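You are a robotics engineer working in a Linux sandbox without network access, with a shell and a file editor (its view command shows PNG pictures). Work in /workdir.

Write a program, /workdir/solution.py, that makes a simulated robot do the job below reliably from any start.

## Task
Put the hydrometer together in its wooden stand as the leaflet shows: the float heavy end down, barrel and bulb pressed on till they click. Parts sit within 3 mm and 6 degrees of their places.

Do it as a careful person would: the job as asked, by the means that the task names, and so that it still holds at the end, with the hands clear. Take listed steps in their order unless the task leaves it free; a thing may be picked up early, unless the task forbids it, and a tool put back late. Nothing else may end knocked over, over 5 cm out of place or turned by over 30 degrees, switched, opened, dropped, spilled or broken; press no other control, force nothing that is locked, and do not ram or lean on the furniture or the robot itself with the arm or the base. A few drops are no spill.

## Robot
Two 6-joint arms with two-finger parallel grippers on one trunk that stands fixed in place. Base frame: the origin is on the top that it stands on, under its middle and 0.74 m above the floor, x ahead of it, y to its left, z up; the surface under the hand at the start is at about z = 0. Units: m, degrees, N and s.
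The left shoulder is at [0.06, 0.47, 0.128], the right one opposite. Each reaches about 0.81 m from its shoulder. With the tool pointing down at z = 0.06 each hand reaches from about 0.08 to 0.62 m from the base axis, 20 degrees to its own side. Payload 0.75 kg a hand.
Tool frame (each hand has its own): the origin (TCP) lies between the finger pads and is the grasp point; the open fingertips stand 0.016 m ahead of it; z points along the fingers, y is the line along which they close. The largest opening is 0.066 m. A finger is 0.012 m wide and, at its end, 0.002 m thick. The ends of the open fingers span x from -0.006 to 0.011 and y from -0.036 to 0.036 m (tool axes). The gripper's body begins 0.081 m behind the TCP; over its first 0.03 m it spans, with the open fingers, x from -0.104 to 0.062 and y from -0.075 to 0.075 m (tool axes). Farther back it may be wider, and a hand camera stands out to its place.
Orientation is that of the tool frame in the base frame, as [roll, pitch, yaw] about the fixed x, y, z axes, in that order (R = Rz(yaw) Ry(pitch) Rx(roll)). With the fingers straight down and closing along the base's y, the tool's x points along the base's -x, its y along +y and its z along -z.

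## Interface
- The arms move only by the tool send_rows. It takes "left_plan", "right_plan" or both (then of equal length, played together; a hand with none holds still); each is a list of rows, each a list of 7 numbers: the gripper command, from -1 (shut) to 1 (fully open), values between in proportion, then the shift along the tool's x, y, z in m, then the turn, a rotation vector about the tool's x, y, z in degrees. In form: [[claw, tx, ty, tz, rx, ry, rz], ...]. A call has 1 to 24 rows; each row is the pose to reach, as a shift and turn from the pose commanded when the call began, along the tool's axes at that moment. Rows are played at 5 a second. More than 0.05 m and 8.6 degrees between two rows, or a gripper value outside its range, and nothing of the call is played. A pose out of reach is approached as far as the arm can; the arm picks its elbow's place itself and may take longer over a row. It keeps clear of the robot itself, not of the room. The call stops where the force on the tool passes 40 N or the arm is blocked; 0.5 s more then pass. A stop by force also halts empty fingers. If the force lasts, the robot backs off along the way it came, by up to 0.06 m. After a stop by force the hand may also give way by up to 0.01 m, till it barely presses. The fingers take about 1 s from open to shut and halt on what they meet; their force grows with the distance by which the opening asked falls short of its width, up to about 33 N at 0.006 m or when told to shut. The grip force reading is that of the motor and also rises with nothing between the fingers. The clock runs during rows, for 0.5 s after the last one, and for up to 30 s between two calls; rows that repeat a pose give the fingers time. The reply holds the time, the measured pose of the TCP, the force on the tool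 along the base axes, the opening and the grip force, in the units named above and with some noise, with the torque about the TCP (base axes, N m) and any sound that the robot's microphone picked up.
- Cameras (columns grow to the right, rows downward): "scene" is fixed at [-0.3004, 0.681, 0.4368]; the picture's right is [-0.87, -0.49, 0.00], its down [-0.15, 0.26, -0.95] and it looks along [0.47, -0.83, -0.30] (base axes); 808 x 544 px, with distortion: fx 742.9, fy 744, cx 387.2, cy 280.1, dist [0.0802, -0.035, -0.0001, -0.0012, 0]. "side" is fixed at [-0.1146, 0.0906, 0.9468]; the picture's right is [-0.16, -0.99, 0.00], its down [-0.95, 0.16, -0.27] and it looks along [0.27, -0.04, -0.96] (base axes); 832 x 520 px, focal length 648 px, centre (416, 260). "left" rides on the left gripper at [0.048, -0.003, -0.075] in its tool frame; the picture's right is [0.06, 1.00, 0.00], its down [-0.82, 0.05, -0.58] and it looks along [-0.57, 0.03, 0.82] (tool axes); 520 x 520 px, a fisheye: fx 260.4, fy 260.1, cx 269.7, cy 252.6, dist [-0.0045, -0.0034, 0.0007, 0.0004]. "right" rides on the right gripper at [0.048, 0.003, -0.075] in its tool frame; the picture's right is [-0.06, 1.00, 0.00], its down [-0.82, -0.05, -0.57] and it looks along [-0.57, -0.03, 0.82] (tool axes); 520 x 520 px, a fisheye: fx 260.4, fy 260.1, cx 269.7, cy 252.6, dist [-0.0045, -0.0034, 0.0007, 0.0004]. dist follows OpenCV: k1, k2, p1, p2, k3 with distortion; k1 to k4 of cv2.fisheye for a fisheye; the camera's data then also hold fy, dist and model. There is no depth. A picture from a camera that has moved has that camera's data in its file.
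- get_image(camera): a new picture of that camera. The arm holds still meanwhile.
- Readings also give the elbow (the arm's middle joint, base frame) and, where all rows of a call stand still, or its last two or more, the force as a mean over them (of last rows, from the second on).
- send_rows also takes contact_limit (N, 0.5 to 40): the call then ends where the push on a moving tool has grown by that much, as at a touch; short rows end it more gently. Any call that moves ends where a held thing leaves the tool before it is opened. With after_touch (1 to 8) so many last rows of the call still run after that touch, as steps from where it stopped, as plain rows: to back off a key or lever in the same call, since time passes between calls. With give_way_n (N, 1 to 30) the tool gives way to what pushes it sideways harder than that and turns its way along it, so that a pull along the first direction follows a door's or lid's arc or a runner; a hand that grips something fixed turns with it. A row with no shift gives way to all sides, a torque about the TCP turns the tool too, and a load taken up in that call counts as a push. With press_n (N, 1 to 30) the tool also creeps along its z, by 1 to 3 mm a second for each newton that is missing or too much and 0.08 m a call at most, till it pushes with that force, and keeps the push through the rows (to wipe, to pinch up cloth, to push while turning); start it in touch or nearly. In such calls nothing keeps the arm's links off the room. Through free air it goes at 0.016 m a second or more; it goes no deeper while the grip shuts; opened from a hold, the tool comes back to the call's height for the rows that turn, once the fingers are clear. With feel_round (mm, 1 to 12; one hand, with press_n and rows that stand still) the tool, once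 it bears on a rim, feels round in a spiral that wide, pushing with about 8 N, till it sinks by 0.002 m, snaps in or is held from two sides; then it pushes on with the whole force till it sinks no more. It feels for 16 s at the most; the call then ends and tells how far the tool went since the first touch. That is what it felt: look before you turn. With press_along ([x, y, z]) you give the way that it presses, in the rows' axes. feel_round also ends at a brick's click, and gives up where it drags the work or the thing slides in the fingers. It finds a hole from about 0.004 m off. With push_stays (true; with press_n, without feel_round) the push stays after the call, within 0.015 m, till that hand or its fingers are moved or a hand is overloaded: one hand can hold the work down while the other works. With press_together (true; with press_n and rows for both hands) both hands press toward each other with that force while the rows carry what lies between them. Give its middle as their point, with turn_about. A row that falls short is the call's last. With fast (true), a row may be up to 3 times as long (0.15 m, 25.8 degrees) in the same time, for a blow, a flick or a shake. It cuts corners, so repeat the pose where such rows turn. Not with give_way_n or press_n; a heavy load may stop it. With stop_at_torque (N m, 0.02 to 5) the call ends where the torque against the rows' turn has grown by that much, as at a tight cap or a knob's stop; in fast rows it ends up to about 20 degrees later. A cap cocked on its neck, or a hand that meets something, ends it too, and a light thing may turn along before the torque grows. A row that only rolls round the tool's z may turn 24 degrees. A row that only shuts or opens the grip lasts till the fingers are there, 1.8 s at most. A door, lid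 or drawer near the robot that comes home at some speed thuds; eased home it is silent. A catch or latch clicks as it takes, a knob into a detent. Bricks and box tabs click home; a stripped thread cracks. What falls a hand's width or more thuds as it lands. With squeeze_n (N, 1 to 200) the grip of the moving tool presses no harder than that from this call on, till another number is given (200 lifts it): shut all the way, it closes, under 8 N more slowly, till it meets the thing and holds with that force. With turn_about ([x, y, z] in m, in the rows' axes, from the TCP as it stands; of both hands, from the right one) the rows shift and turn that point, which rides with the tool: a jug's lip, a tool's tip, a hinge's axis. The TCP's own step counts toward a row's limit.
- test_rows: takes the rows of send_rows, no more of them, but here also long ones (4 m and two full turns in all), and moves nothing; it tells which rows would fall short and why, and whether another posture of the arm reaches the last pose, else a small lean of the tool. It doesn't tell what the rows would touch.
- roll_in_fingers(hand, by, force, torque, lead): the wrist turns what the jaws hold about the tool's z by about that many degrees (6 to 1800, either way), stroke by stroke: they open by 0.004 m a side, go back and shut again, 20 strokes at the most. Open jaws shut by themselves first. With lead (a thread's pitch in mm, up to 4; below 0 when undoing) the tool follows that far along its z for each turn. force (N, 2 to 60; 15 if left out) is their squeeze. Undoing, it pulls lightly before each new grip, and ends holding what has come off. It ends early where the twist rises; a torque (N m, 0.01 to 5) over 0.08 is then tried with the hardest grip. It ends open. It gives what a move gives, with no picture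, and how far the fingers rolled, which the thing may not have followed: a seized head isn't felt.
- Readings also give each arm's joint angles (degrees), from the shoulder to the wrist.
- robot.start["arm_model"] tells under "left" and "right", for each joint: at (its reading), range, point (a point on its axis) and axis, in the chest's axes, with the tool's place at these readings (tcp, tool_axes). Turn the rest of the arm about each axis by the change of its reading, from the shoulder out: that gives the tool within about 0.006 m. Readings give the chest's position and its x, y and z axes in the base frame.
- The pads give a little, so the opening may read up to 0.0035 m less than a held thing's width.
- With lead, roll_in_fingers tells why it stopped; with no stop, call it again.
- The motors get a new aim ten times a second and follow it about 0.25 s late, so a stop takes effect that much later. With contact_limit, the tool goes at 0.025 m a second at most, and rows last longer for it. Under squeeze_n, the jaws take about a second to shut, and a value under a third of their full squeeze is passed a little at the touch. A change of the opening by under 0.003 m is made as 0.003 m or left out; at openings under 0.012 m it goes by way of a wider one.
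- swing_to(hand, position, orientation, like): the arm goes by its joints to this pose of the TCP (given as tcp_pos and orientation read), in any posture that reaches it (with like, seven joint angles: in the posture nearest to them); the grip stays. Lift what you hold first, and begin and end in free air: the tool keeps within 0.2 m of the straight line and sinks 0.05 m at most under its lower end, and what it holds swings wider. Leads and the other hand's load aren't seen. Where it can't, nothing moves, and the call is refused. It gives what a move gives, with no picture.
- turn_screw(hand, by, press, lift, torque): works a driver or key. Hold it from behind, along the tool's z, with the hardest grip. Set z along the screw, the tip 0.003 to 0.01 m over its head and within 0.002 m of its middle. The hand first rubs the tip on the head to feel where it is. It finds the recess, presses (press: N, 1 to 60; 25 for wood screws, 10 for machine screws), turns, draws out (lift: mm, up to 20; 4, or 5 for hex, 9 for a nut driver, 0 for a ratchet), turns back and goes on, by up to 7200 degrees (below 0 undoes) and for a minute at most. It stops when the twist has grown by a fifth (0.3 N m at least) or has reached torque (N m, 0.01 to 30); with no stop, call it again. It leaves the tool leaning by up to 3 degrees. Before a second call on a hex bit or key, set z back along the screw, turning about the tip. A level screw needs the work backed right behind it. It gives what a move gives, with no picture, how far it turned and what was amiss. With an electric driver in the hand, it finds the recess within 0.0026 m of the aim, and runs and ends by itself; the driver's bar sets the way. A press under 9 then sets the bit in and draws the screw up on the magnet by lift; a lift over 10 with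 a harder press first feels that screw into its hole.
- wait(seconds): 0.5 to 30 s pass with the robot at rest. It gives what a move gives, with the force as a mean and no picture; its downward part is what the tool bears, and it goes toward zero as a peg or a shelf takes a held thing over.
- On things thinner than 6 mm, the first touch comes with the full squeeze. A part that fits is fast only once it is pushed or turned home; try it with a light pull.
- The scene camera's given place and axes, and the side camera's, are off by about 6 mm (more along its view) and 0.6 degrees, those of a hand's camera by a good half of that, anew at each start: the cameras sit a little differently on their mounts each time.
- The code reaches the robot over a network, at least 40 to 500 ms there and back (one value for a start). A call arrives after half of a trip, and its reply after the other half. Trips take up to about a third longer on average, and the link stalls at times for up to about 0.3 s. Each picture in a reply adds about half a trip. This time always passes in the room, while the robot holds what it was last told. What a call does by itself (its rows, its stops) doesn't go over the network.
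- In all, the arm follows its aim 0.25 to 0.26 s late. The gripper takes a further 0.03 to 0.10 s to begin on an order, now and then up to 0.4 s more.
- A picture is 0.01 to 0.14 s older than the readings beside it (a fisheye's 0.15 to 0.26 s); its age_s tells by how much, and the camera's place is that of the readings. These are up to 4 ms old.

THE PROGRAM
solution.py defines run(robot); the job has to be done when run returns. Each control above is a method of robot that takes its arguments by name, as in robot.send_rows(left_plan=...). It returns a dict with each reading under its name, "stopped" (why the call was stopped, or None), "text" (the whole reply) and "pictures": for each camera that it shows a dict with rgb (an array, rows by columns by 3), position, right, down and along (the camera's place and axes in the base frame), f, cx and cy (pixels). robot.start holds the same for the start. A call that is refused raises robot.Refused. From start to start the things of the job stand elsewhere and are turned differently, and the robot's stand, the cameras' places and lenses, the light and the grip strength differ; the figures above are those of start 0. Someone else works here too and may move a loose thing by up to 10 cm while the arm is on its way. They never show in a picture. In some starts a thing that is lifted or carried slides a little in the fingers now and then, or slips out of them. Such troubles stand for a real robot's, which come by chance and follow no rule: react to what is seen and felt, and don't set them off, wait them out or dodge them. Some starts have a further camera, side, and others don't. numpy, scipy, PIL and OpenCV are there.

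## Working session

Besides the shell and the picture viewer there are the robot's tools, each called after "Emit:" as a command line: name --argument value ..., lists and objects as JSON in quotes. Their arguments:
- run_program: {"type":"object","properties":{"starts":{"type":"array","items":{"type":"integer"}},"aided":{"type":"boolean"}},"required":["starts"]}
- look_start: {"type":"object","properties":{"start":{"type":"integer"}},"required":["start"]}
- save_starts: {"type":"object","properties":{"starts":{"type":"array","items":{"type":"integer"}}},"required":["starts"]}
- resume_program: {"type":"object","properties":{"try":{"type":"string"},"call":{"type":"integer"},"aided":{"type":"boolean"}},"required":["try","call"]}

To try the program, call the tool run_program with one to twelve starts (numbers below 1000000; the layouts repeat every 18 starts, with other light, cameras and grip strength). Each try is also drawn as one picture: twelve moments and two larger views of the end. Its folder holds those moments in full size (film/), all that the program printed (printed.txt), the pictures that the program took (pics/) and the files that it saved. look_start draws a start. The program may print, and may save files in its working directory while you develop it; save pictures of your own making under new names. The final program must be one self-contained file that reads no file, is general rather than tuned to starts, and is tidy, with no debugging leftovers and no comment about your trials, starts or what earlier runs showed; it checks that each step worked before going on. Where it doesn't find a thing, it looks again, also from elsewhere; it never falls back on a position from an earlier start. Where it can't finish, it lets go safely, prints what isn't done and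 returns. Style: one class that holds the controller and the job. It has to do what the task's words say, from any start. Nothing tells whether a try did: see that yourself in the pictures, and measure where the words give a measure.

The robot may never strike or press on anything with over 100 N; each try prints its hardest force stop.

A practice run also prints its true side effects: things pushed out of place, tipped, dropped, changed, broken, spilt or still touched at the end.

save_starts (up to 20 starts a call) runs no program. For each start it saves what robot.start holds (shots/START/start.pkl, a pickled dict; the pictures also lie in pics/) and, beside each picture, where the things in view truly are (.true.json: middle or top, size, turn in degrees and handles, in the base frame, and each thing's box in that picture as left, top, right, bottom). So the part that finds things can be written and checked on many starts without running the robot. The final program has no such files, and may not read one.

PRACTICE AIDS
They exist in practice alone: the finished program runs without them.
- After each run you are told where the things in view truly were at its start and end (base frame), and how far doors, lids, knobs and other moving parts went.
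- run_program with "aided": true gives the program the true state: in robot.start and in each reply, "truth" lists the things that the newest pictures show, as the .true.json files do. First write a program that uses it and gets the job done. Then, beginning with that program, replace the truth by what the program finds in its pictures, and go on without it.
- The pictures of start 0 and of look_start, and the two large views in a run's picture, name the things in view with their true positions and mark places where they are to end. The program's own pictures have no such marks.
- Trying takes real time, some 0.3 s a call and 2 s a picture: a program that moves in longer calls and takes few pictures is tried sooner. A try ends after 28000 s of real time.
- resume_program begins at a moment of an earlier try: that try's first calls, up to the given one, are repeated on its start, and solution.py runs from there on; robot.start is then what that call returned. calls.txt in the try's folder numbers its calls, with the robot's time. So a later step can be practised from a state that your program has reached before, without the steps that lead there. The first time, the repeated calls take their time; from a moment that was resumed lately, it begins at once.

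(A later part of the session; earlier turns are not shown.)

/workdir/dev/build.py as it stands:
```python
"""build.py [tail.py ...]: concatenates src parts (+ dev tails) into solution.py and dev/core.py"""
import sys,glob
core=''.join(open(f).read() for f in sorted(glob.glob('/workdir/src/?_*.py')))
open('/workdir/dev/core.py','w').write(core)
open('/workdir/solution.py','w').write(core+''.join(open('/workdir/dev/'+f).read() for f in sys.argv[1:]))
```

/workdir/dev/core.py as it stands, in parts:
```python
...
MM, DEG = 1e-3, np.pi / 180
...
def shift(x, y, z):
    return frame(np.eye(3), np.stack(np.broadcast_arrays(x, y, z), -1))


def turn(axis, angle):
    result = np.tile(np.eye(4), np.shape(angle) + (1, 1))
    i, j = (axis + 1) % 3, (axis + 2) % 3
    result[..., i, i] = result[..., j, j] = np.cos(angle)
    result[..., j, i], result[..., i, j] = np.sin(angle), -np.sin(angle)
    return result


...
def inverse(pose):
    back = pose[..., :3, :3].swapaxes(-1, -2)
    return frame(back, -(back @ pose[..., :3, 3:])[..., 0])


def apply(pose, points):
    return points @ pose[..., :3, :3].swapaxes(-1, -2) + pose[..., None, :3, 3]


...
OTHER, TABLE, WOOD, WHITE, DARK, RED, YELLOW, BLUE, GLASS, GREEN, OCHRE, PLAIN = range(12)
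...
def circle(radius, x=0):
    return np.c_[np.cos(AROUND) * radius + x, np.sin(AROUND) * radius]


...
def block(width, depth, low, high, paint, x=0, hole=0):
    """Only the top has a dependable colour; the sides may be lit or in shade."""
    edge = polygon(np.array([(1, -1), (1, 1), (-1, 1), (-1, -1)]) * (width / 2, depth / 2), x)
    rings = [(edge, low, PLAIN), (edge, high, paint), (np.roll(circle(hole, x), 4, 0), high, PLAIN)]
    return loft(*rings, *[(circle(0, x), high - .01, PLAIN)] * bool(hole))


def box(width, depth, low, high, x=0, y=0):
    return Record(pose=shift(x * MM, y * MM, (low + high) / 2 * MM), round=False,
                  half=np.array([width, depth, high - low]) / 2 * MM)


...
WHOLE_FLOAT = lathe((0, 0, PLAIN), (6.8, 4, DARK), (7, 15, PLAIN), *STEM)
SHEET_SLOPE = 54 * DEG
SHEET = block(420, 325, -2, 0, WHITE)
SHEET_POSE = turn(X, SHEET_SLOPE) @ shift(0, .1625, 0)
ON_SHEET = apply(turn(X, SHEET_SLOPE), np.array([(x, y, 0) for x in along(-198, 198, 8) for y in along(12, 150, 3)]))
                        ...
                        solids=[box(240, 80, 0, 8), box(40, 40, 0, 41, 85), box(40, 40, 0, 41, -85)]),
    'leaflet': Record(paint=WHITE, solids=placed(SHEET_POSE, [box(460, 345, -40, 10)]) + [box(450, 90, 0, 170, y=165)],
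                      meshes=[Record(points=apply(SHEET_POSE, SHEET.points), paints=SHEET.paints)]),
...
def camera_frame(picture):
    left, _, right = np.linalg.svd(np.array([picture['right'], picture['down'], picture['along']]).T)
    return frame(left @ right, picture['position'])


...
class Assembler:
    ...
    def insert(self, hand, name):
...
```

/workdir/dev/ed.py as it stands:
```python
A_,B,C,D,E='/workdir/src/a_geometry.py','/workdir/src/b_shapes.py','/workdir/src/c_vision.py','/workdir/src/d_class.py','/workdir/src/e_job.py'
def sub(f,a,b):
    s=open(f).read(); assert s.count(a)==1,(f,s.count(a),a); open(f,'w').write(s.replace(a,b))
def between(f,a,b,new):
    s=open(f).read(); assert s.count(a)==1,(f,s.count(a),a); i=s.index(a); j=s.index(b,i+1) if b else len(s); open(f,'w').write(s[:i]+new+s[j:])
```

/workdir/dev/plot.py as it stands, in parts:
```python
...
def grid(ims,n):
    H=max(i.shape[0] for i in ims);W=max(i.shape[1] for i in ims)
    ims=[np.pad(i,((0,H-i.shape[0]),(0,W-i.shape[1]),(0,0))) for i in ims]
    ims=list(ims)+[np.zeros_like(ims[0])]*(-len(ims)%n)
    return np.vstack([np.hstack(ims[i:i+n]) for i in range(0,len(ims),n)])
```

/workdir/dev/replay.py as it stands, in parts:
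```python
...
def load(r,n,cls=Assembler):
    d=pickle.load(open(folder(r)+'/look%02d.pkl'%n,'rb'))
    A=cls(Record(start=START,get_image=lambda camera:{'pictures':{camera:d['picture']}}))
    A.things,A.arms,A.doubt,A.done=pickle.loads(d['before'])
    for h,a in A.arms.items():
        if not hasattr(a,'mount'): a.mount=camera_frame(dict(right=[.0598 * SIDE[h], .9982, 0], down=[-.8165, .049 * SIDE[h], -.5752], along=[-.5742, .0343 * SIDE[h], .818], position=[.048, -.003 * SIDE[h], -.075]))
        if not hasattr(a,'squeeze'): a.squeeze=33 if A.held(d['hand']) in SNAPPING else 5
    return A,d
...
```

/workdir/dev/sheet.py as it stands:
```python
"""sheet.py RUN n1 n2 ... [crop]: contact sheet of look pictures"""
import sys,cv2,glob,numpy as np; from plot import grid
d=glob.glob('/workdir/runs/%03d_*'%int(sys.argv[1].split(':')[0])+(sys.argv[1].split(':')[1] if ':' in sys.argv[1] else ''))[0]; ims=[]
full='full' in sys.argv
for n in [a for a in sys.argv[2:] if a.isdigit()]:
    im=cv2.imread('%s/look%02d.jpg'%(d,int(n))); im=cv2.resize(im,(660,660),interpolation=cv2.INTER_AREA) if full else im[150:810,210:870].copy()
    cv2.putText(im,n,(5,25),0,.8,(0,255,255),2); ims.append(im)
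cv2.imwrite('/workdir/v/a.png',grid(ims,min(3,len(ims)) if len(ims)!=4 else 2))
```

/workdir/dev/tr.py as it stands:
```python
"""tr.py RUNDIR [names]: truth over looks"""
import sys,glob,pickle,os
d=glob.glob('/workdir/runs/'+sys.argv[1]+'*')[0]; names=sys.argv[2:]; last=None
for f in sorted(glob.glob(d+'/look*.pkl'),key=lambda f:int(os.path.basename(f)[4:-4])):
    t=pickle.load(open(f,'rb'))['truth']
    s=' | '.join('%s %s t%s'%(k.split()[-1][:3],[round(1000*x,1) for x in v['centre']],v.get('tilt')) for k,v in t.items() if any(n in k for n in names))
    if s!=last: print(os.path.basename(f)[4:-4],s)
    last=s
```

View /workdir/v/a.png

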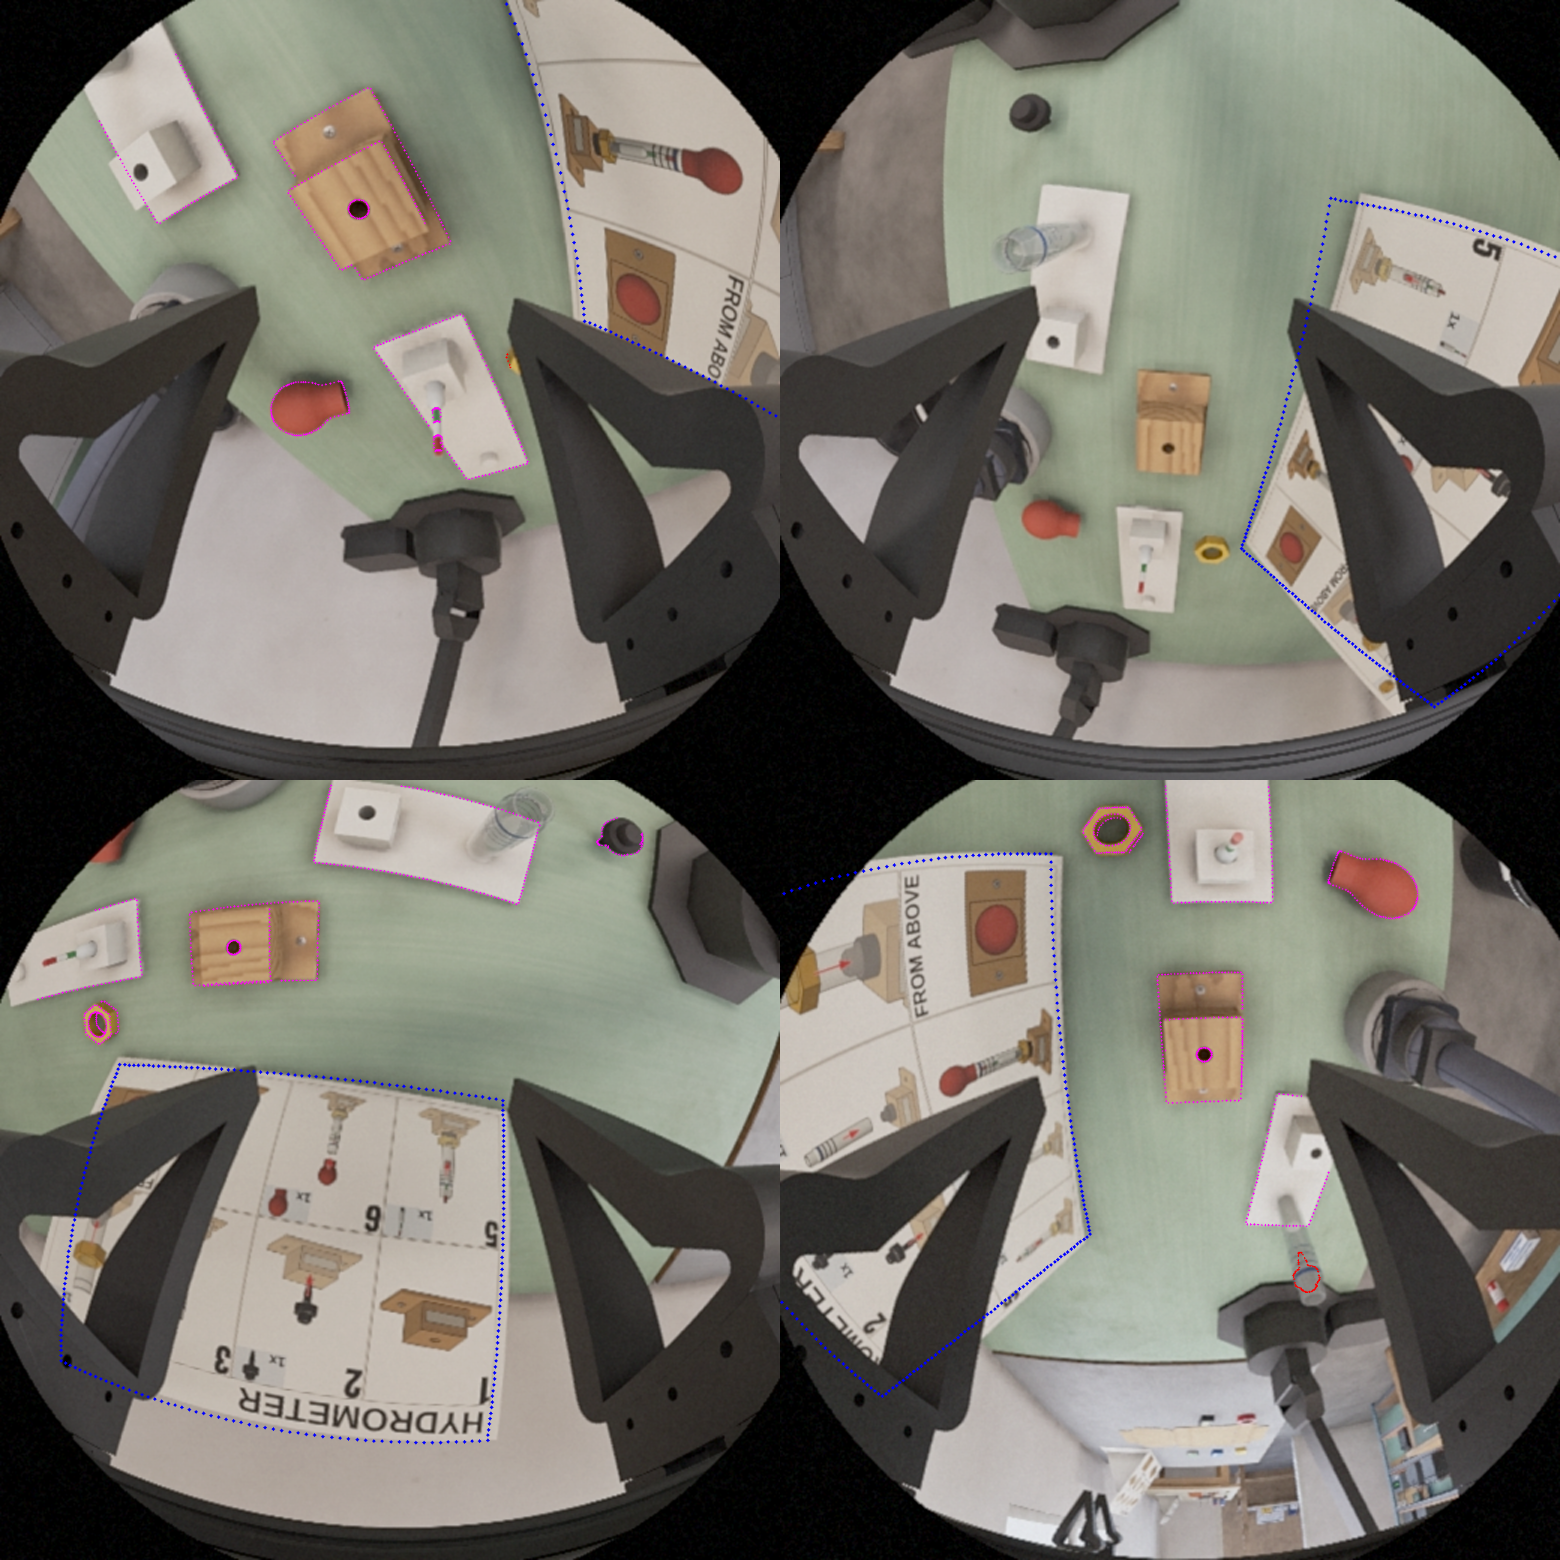

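```bash
cd /workdir/dev; cat > r2.py <<'E'
from replay import *
import json
ims=[]
for s in (0,1,4,9):
    st=vis.load(s); p=st['pictures']['scene']; t=[x for x in json.load(open(glob.glob('/workdir/shots/%d/pics/*scene.true.json'%s)[0])) ] 
    if isinstance(t[0],str): t=json.load(open(glob.glob('/workdir/shots/%d/pics/*scene.true.json'%s)[0]))['things']
    L=[x for x in t if x['name']=='leaflet'][0]
    base=shift(*L['centre'][:2],0)@turn(Z,L['yaw']*DEG)@shift(0,-.0965,0)
    im=cv2.resize((255*(p['rgb'][:,:,::-1]/255.)**.7).astype(np.uint8),None,fx=1.2,fy=1.2)
    for sl,ln,col in ((54,325,(255,0,0)),(62,300,(0,0,255))):
        P=inverse(camera_frame(p))@base@turn(X,sl*DEG)
        c=np.array([(-210,0,0),(210,0,0),(210,ln,0),(-210,ln,0),(-210,0,0)])*MM
        pts=apply(P,np.linspace(c[:-1],c[1:],40).reshape(-1,3))
        K=np.array([[p['f'],0,p['cx']],[0,p.get('fy',p['f']),p['cy']],[0,0,1]])
        for u in cv2.projectPoints(pts,np.zeros(3),np.zeros(3),K,np.array(p.get('dist',[0]*5),float))[0][:,0]: cv2.circle(im,tuple(int(a*1.2) for a in u),1,col,-1)
    ims.append(cv2.resize(im,(960,640)))
from plot import grid
cv2.imwrite('/workdir/v/a.png',grid(ims,2))
E
python r2.py
```

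```text
(no output)
```

View /workdir/v/a.png

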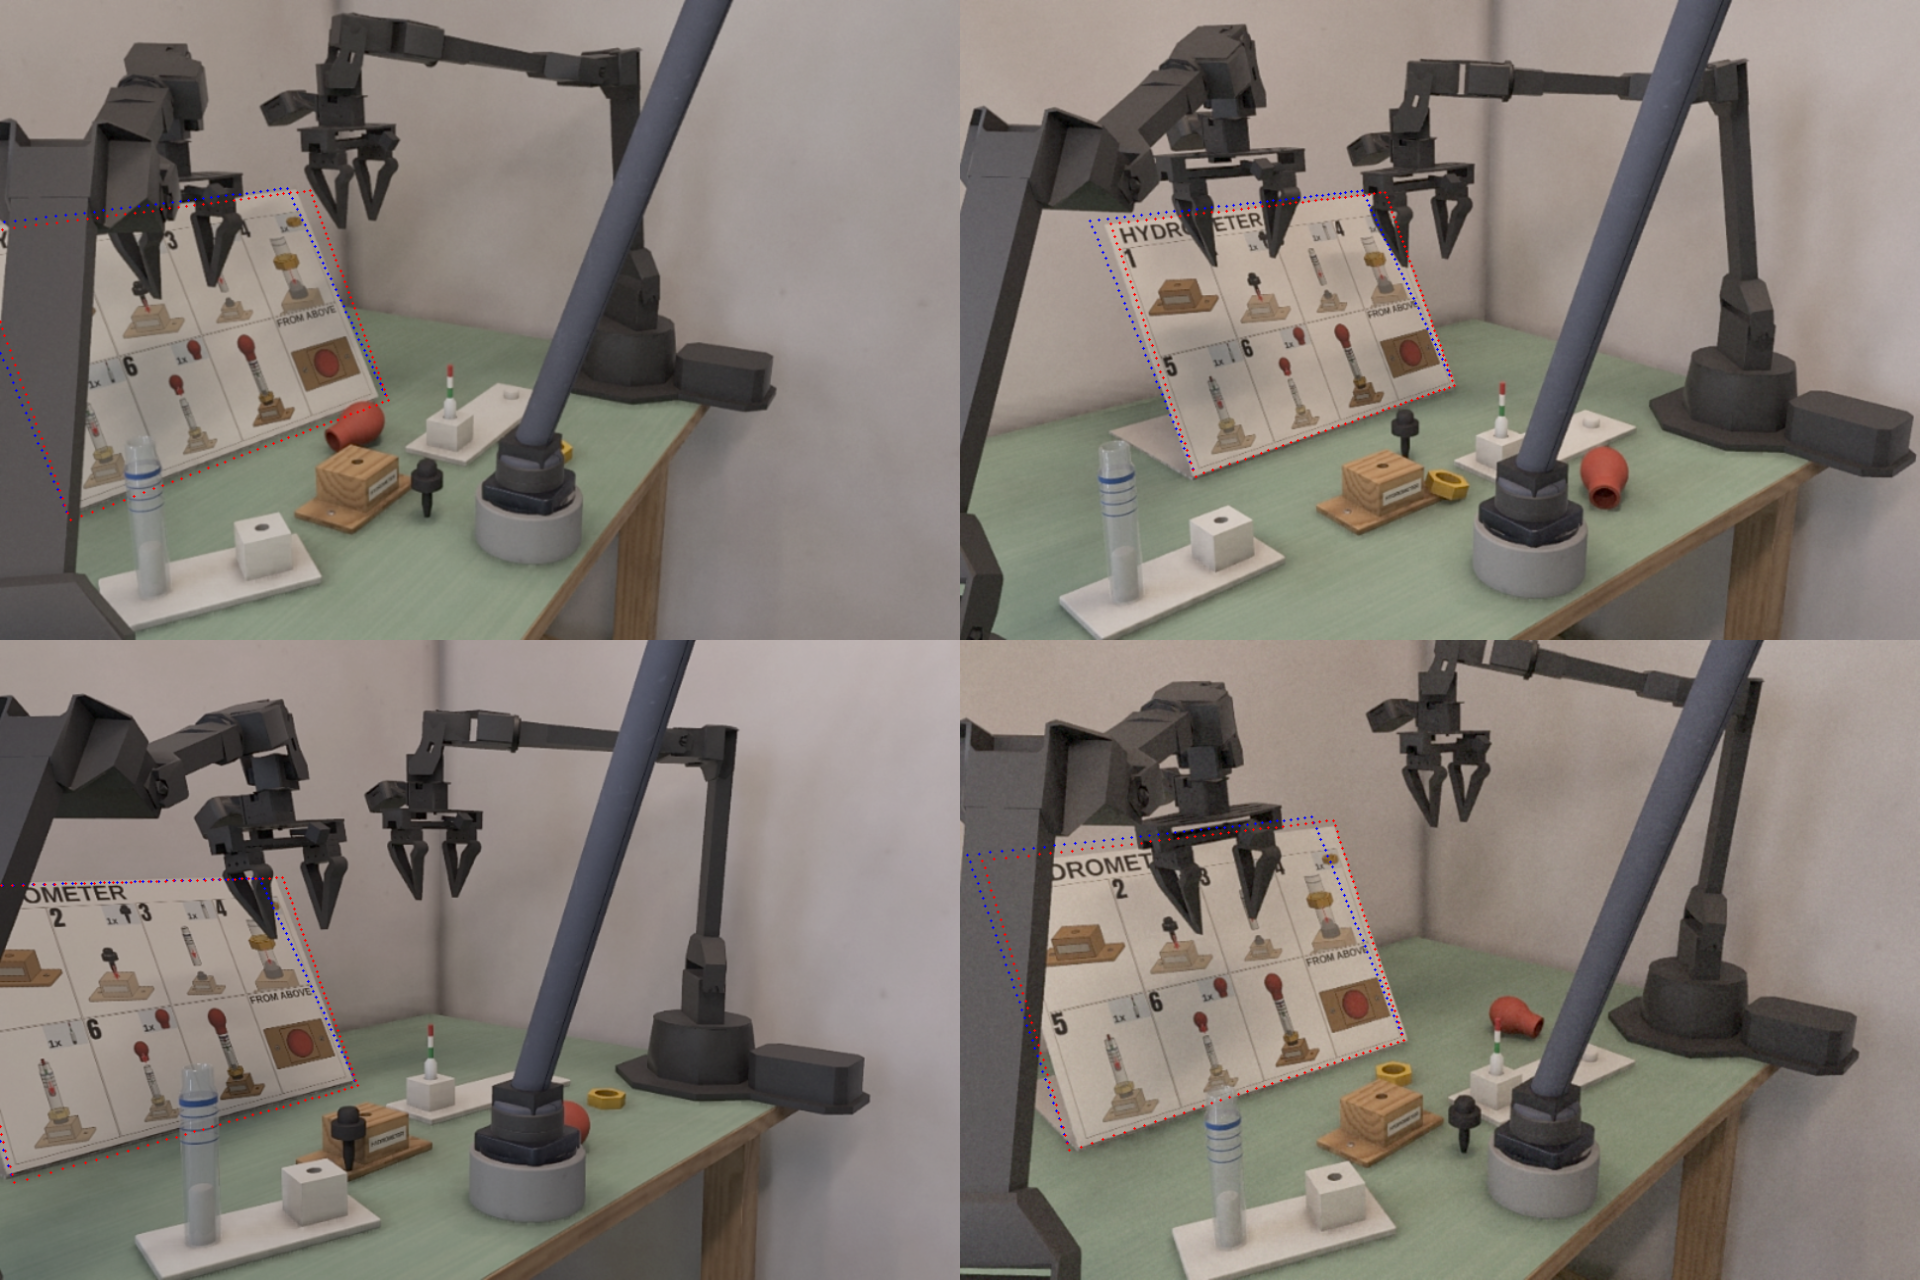

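```bash
cd /workdir; python - <<'E'
import sys; sys.path.insert(0,'dev')
from ed import *
sub(B,"SHEET_SLOPE = 54 * DEG","SHEET_SLOPE = 62 * DEG")
sub(B,"block(420, 325, -2, 0, WHITE)","block(420, 300, -2, 0, WHITE)")
sub(B,"shift(0, .1625, 0)","shift(0, .15, 0)")
sub(B,"[box(460, 345, -40, 10)]) + [box(450, 90, 0, 170, y=165)]","[box(460, 320, -40, 10)]) + [box(450, 110, 0, 170, y=150)]")
E
python dev/build.py t3.py; for s in 167 170; do echo == $s; awk '/> pick bulb/,0' runs/032_start$s/log.txt | cut -c1-150 | head -48; done
```

```text
== 167
> pick bulb c231 t433
  grip bulb () right c2.3 lean 80 az 25 open 66 at [ 288.8 -135.5   16.1]
  L47 c234 r bul+0.91/1
  L48 c236 r bul+0.83/1
  L49 c241 r bul+0.79/0
  L50 c245 r bul+0.83/1 err [0.8 0.5 1.2] tilt 81.1/79.0 htilt 0.3/0.0
> insert right bulb c245 t459
  > enter right bulb c245 t459
    L51 c249 r bul+0.64/21 err [ 0.9 -3.4  0.8] tilt 18.2/8.0 htilt 0.3/0.0
    > hook_on right bulb c249 t472
      . tool [179.   36.5 256.6] foot [ 5.  -0.6 30.8] F [-1.6 -6.4 -0.4] w 47.6
      L52 c251 r sr+ bul+0.63/1 err [ 1.7 -3.4  1.1] tilt 19.3/4.0 htilt 0.3/0.0
      . tool [179.2  37.2 250.6] foot [ 5.8 -1.8 24.7] F [0.8 1.4 2.8] w 47.6
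      L53 c253 r sr+ bul+0.64/0 err [ 1.6 -3.6  1.2] tilt 19.2/3.0 htilt 0.3/0.0
      . tool [177.9  35.2 244. ] foot [ 3.9  0.2 18.2] F [-0.6 -0.2  2.2] w 47.6
      . tool [180.5  29.3 244.5] foot [-2.2 -0.2 18.7] F [ 3.   6.9 -1. ] w 47.6
      . tool [180.2  26.1 244.6] foot [-1.4  0.3 18.2] F [0.2 2.4 6.9] w 47.6
      . tool [180.6  21.2 243.9] foot [-0.9  0.7 17.1] F [ 0.2  3.6 10.6] w 47.6
      . tool [182.   19.1 243.1] foot [ 1.  -0.4 16.4] F [ 0.4  3.5 13.9] w 47.6
      . tool [182.2  13.5 241.9] foot [ 0.1  0.3 15.8] F [-0.1  2.2 18.3] w 47.6
    > hook_on right bulb c261 t491
      . tool [178.7  36.5 255.2] foot [ 4.9 -0.4 29.3] F [ 1.  -0.1 -4.9] w 47.6
      L54 c263 r sr+ bul+0.62/0 err [ 1.5 -3.5  0.7] tilt 19.9/4.0 htilt 0.3/0.0
      . tool [177.5  35.6 251.6] foot [ 4.7  0.4 25.7] F [-0.3 -0.3  1.9] w 47.6
      L55 c265 r sr+ bul+0.60/1 err [ 1.9 -5.3  0.6] tilt 20.8/6.0 htilt 0.3/0.0
      . tool [178.7  35.7 246.4] foot [ 3.7 -0.7 18.2] F [0.4 1.5 2.8] w 47.6
      . tool [178.8  29.8 247.4] foot [-1.7  0.9 19.2] F [2.5 7.2 0.5] w 47.6
      . tool [180.4  27.2 246.2] foot [-0.9 -0.5 17.3] F [-0.4  1.1  6.3] w 47.6
      . tool [181.7  21.2 245.5] foot [-1.4 -0.3 16.3] F [1.  1.  9.6] w 47.6
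      . tool [183.3  17.7 244.7] foot [-0.9 -0.9 15.6] F [ 1.4  2.7 11.8] w 47.6
      . tool [182.3  13.5 243.3] foot [ 0.1 -0.1 14.8] F [ 1.2  1.4 16.7] w 47.6
    > hook_on right bulb c273 t509
      . tool [178.3  38.2 260.5] foot [ 6.4 -0.8 32.3] F [ 0.7 -0.8 -4. ] w 47.6
      L56 c275 r bul+0.57/0 err [ 0.8 -4.2  0.4] tilt 17.7/7.0 htilt 0.3/0.0
      . tool [176.7  39.1 252.5] foot [ 6.8 -0.1 24. ] F [-2.5 -6.6 -1.1] w 47.6
      L57 c277 r sr+ bul+0.57/1 err [ 2.  -3.9  1. ] tilt 24.2/5.0 htilt 0.3/0.0
      . tool [178.3  36.5 248.9] foot [ 5.2 -1.4 21.1] F [-0.1  0.5  3.2] w 47.6
      . tool [179.8  30.1 247.4] foot [-0.8 -0.2 19.6] F [ 2.   7.2 -0.3] w 47.6
      . tool [181.2  26.1 246.1] foot [-1.6 -1.2 17.7] F [0.1 0.7 7.4] w 47.6
      . tool [181.3  22.5 245.3] foot [ 0.5 -0.7 16.6] F [ 0.4  1.8 10.1] w 47.6
      . tool [182.5  17.  244. ] foot [-0.5 -0.6 15.5] F [ 0.   0.9 13.4] w 47.6
      . tool [180.9  14.9 242.8] foot [ 2.2  0.4 14.9] F [ 0.4  1.5 16.7] w 47.6
    > hook_on right bulb c285 t528
      . tool [178.8  35.  259. ] foot [ 3.7 -0.4 31.2] F [ 1.   0.1 -4.6] w 47.6
      L58 c287 r bul+0.56/0 err [ 1.5 -2.9  0.7] tilt 20.2/8.0 htilt 0.3/0.0
      . tool [177.7  34.3 255. ] foot [ 3.7  0.4 27.3] F [0.4 0.7 2.9] w 47.6
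      L59 c289 r bul+0.55/0 err [ 1.5 -3.5  0.8] tilt 19.8/8.0 htilt 0.3/0.0
      . tool [180.4  34.7 246.8] foot [ 2.6 -2.4 19.2] F [0.  1.5 3.9] w 47.6
== 170
> pick bulb c240 t379
  grip bulb () left c6.2 lean 60 az -171 open 66 at [  1.8 214.3  15.5]
  L47 c244 l lr+ bul+0.92/1
  L48 c246 l lr+ bul+0.84/1
  L49 c249 l lr+ bul+0.78/0
  L50 c253 l bul+0.83/1 err [-0.1  0.9  0.4] tilt 77.2/78.0 htilt 0.1/0.0
> insert left bulb c253 t402
  > enter left bulb c253 t402
    L51 c256 l sr+ bar+0.94/0 flo+0.51/0 bul+0.78/0 err [-0.8  0.2  1.1] tilt 1.1/1.0 htilt 0.2/0.0
    > hook_on left bulb c256 t412
      . tool [ 97.6 -27.6 257.9] foot [ 1.7 -5.6 26.2] F [ 3.  -9.5  0.2] w 48.1
      L52 c258 l sr+ bar+0.88/0 flo+0.68/0 bul+0.78/0 err [-0.9  0.2  0.5] tilt 19.6/20.0 htilt 0.3/0.0
      . tool [ 98.5 -22.4 258.1] foot [-2.1 -3.6 26.6] F [  4.7 -15.5   5.3] w 48.1
      L53 c260 l sr+ bar+0.88/0 flo+0.69/0 bul+0.78/0 err [-0.9  1.1  0.8] tilt 20.2/20.0 htilt 0.3/0.0
      . tool [100.1 -24.4 247.2] foot [-0.1 -2.8 15.5] F [ 2.9 -8.8  4.3] w 48.1
      . tool [105.2 -22.4 253.3] foot [-0.9  2.8 21.8] F [-6.  12.8 -5.8] w 48.1
      . tool [107.4 -24.3 251. ] foot [ 0.8  0.2 18.8] F [-0.4  0.4  7.9] w 48.1
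      . tool [113.1 -23.5 249.6] foot [-0.   0.4 17.2] F [-0.3  0.9 10.1] w 48.1
      . tool [116.9 -23.6 247.4] foot [-0.2 -0.7 15.3] F [ 0.6 -3.7 16.7] w 47.8
      . tool [123.  -24.  238.4] foot [0.4 0.9 6.9] F [ 2.1 -4.1 15. ] w 48.1
  > push left bulb c266 t426
    . tool [124.1 -23.4 236. ] foot [-0.6  2.5  4.5] F [-1.6  7.4  9.3] w 48.1
    . tool [125.7 -24.8 233. ] foot [0.9 4.6 1.3] F [ 2.7 -1.2 11.6] w 48.1
    . tool [126.6 -25.1 230.2] foot [ 0.7  5.6 -1.5] F [-2.2  9.1 11.1] w 48.1
    . tool [130.3 -23.8 215.6] foot [ -1.6  10.6 -16.1] F [1.2 1.4 3.9] w 48.1
    . tool [132.4 -22.9 210.3] foot [ -2.9  13.9 -21.5] F [1.  1.9 5.4] w 48.1
  L54 c272 l sr+ bar-0.14/0 flo-0.24/0 bul-0.42/1 err [-16.1   0.8  -4.1] tilt 4.3/67.0 htilt 0.3/17.0
  TROUBLE the bulb is not seen in the fingers c272
> recover  c272 t433
> insert left bulb c274 t437
  > enter left bulb c274 t437
    L55 c277 l sr+ bar+0.93/10 flo-0.00/0 bul-0.12/1 err [ 6.8  0.2 -4.8] tilt 0.5/71.0 htilt 8.1/9.0
    TROUBLE the bulb is not seen in the fingers c277
> recover  c277 t440
  TROUBLE the left arm cannot reach that far c278
> recover  c278 t442
  TROUBLE the left arm cannot reach that far c279
> recover  c279 t443
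  TROUBLE the left arm cannot reach that far c280
> recover  c280 t444
  TROUBLE the left arm cannot reach that far c281
> recover  c281 t446
  TROUBLE the left arm cannot reach that far c282
> recover  c282 t447
  TROUBLE the left arm cannot reach that far c283
> recover  c283 t448
  TROUBLE the left arm cannot reach that far c284
> recover  c284 t449
```

```bash
cd /workdir/dev; python sheet.py 32:167 49 50 51 52 53 57 full; cp ../v/a.png ../v/b.png;  python sheet.py 32:170 51 52 53 54 55 full
```

```text
(no output)
```

View /workdir/v/b.png

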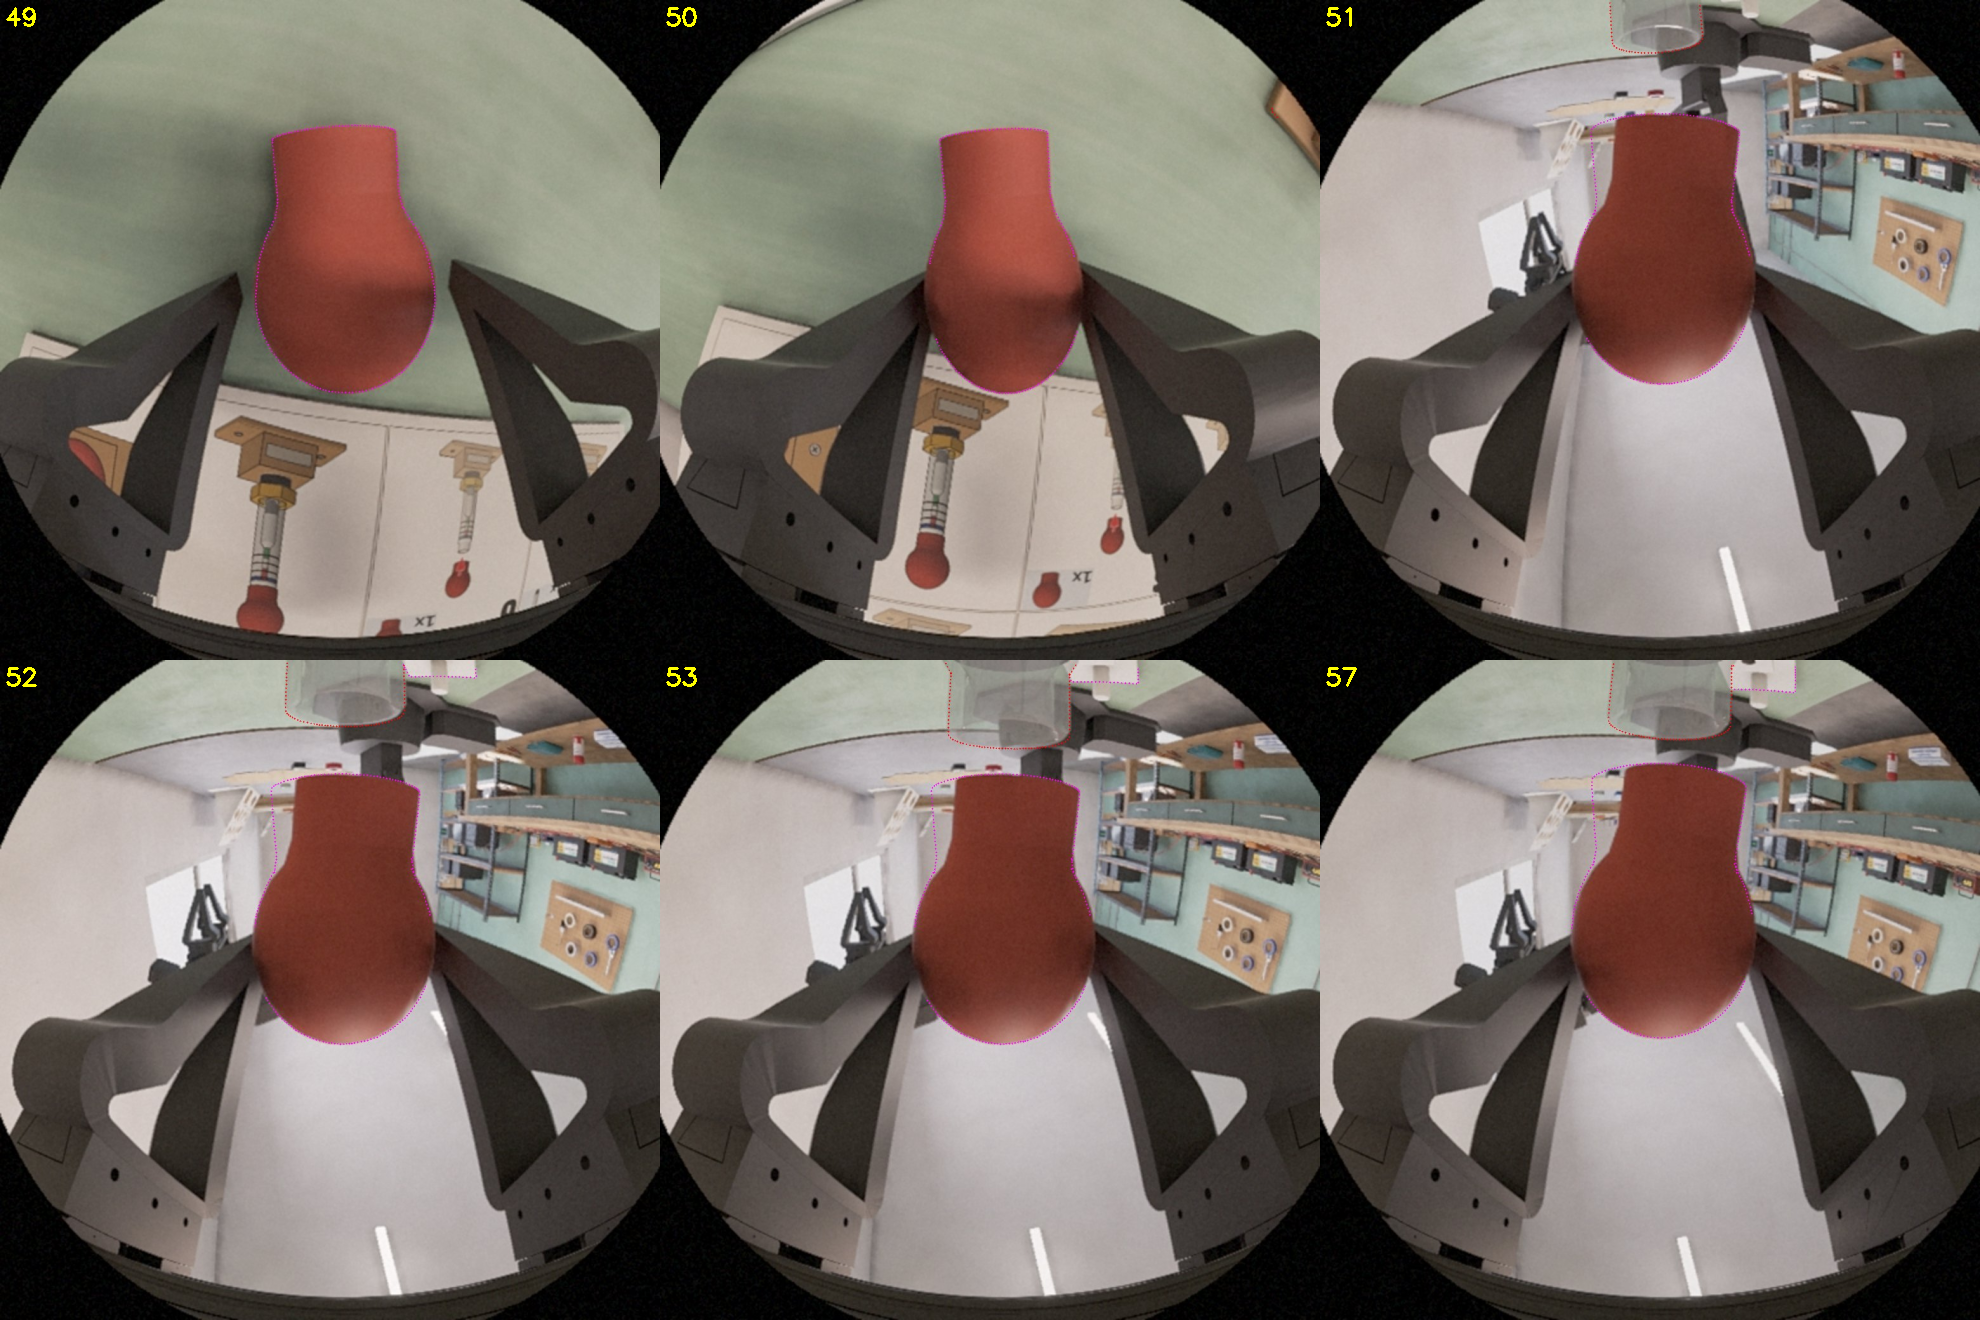

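View /workdir/v/a.png

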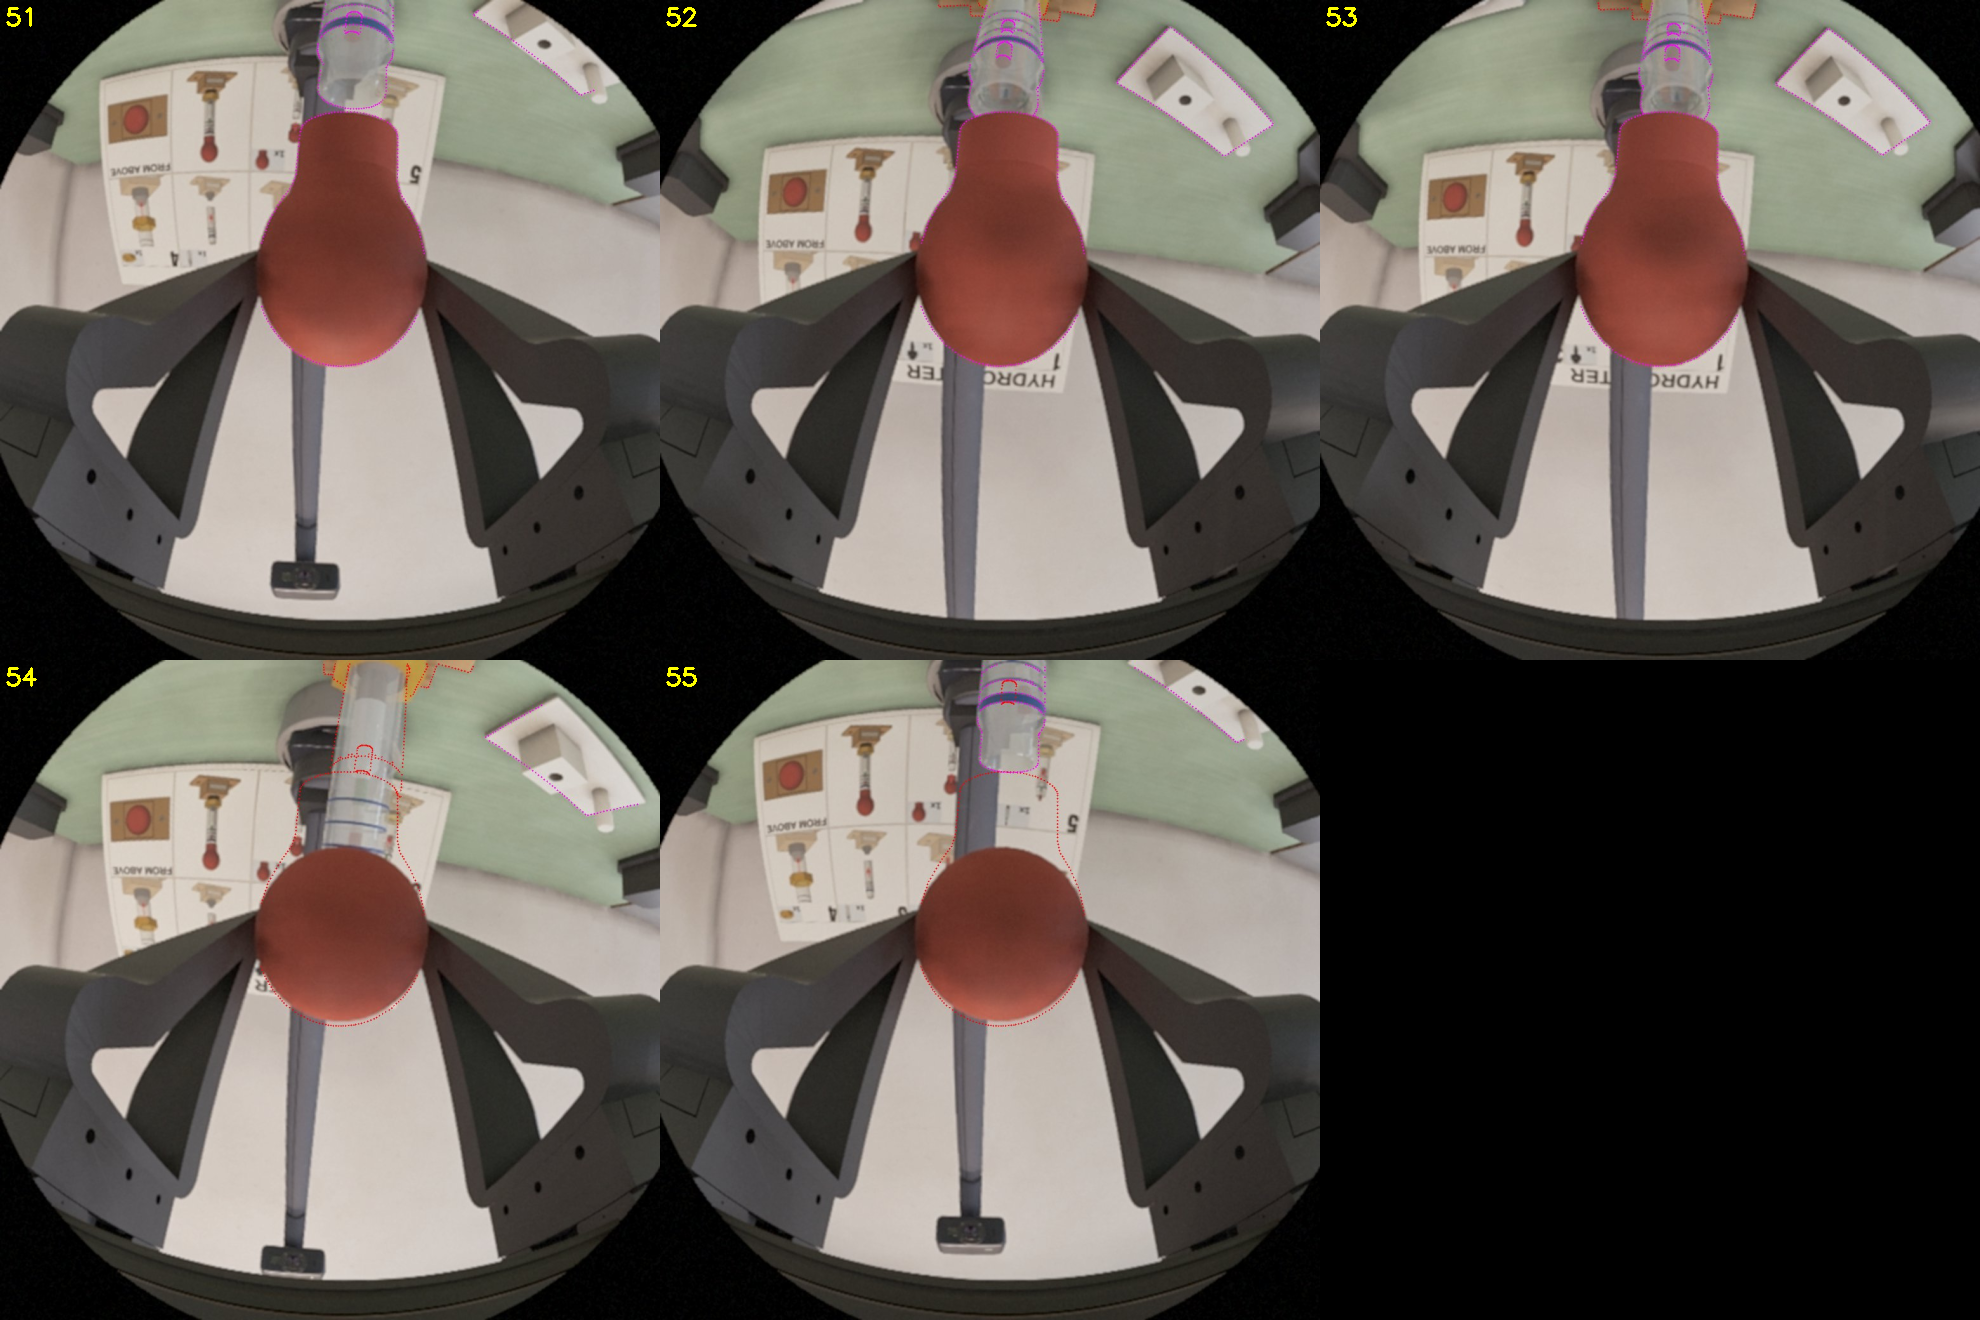

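```bash
cd /workdir; for s in 168 173; do echo == $s; awk '/DROP/,0' runs/032_start$s/log.txt | cut -c1-170 | head -26; done; python dev/tr.py 032_start168 float | tail -3;  python dev/tr.py 032_start173 float | tail -4; awk '/DROP/,0' runs/032_start169/log.txt | cut -c1-150 | head -24; grep -B6 -A3 "held up" runs/032_start169/log.txt | cut -c1-250
```

```text
== 168
DROP float at [ 172.7 -205.2   71.7]
  TROUBLE dropped for a test c172
> recover  c172 t346
> pick float c175 t355
  > find float c175 t355
    L39 c178 r sta+ lr+ sr+ noz+0.97/0 col+0.69/0 flo- bul+0.68/0
    L40 c180 r sta+ lr+ sr+ col+0.71/0 flo-0.22/0 bul+0.82/0
    L41 c182 r sta+ lr+ sr+ noz+0.87/0 bar+0.72/0 col+0.68/0 flo-0.21/1 bul+0.87/0
    L42 c184 r sta+ lr+ sr+ col+0.77/0 flo- bul+0.77/0
    L43 c186 r sta+ lr+ sr+ col+0.68/0 flo- bul+0.83/0
    L44 c188 r sta+ lr+ sr+ bar+0.74/0 col+0.66/0 flo-0.21/0 bul+0.91/0
    L45 c190 r sta+ lr+ sr+ col+0.73/0 flo- bul+0.79/0
    L46 c192 r sta+ lr+ sr+ col+0.66/0 flo+0.67/0 bul+0.82/0
  grip float () right c0.7 lean 30 az 149 open 26 at [ 137.1 -178.9    0. ]
  L47 c195 r sta+ lr+ col-0.49/0 flo-0.08/1 bul+0.85/0
  > find float c195 t394
    L48 c198 r sta+ lr+ sr+ col+0.76/0 flo- bul+0.83/0
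    L49 c200 r sta+ lr+ sr+ col+0.67/0 flo+0.14/0 bul+0.83/0
  grip float () right c0.7 lean 30 az 150 open 26 at [ 140.2 -181.7    0. ]
  L50 c203 r sta+ lr+ col+0.56/0 flo-0.08/0 bul+0.85/0
  > find float c203 t410
    L51 c206 r sta+ lr+ sr+ col+0.75/0 flo- bul+0.80/0
    L52 c208 r sta+ lr+ sr+ col+0.68/0 flo- bul+0.85/0
    L53 c210 r sta+ lr+ flo-0.30/2 bul+0.82/0
    L54 c212 r sta+ lr+ sr+ noz+0.93/0 col+0.75/0 flo- bul+0.62/0
    L55 c214 r sta+ lr+ sr+ col+0.65/0 flo- bul+0.85/0
== 173
DROP float at [186.7 -55.8 130.3]
  !! call 175 t 301.6 None [('heard', 'thud')]
  TROUBLE dropped for a test c175
> recover  c175 t302
> pick float c178 t309
  > find float c178 t309
    L37 c181 r sta+ lr+ sr+ col+0.81/0 flo-0.33/0 bul+0.82/0
    L38 c187 l lr+ flo- bul+0.94/4
    L39 c191 r sta+ lr+ sr+ bar+0.79/1 col+0.75/0 flo+0.15/0 bul+0.96/1
  grip float () NONE [175.6 -43.4   7. ]
  grip float (False,) NONE [175.6 -43.4   7. ]
  > find float c191 t341
    L40 c193 r sta+ lr+ sr+ col+0.78/0 flo+0.22/0 bul+0.89/0
  grip float () NONE [184.  -39.1  15. ]
  grip float (False,) right c6.0 lean 120 az 126 open 16 at [184.  -39.1  15. ]
  L41 c198 r sta+ sr+ col+0.79/1 flo+0.87/7
  L42 c200 r sta+ sr+ flo+0.84/7
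  !! call 202 t 364.1 stopped in row 3 (right hand): the force on the tool passed its limit at 40 N (the readings are from after the stop); the commanded pose is now the 
  TROUBLE the right arm was held up c202
> recover  c202 t364
> pick float c204 t368
  grip float () NONE [177.5 -43.5   9.9]
  grip float (False,) NONE [177.5 -43.5   9.9]
  > find float c204 t368
    L43 c208 r sta+ lr+ sr+ col+0.80/0 flo+0.38/1
  grip float () NONE [184.7 -41.6  15. ]
39 flo [175.0, -208.0, 88.0] t0
87 flo [174.0, -209.0, 88.0] t0
126 flo [151.0, -215.0, 47.0] t90
36 flo [159.0, -138.0, 99.0] t0
37 flo [123.0, -39.0, 7.0] t90
43 flo [123.0, -40.0, 7.0] t90
46 flo [123.0, -39.0, 7.0] t90
DROP bulb at [214.7 270.5  86.1]
  TROUBLE dropped for a test c243
> recover  c243 t347
> pick bulb c246 t353
  > find bulb c246 t353
    L50 c248 l sta+ lr+ bul+0.31/1
  grip bulb () left c3.0 lean 60 az -71 open 66 at [296.   73.1  15.4]
  L51 c252 l bul+0.89/1
  L52 c254 l bul+0.78/0
  L53 c259 l bul+0.72/0
  L54 c263 l bul+0.78/0 err [0.3 1.3 0.6] tilt 78.5/77.0 htilt 0.0/0.0
> insert left bulb c263 t381
  > enter left bulb c263 t381
    L55 c267 l sr+ bul-0.46/7 err [1.3 1.9 3. ] tilt 0.5/9.0 htilt 0.0/0.0
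    TROUBLE the bulb is not seen in the fingers c267
> recover  c267 t393
> insert left bulb c269 t396
  > enter left bulb c269 t396
    L56 c271 l sr+ bul+0.62/35 err [2.2 1.1 1.4] tilt 11.5/9.0 htilt 0.0/0.0
    > hook_on left bulb c271 t397
      . tool [103.4 -31.2 265. ] foot [-6.1 -0.9 35. ] F [-2.9  9.  -4.3] w 47.3
      L57 c273 l lr+ sr+ bar+0.82/0 flo+0.53/0 bul+0.66/3 err [1.6 0.7 2.2] tilt 20.2/26.0 htilt 0.3/0.0
      . tool [106.3 -33.9 255.3] foot [-4.7 -2.3 25.1] F [-3.7 10.9 -5. ] w 47.3
      L58 c275 l lr- sr+ bar+0.88/1 flo+0.65/0 bul+0.68/1 err [2.8 0.9 2. ] tilt 19.8/26.0 htilt 0.2/0.0
> pick barrel c72 t127
  grip barrel () right c2.5 lean 45 az -168 open 43 at [  77.9 -282.4    8.4]
  L17 c75 r sr+ bar+0.91/1
  L18 c77 r sr+ bar+0.92/0
  L19 c80 r sr+ bar+0.93/0
  !! call 83 t 143.5 stopped in row 8 (right hand): the held thing left the tool; the commanded pose is now the measured one []
  TROUBLE the right arm was held up c83
> recover  c83 t144
> pick barrel c86 t148
  > find barrel c86 t148
```

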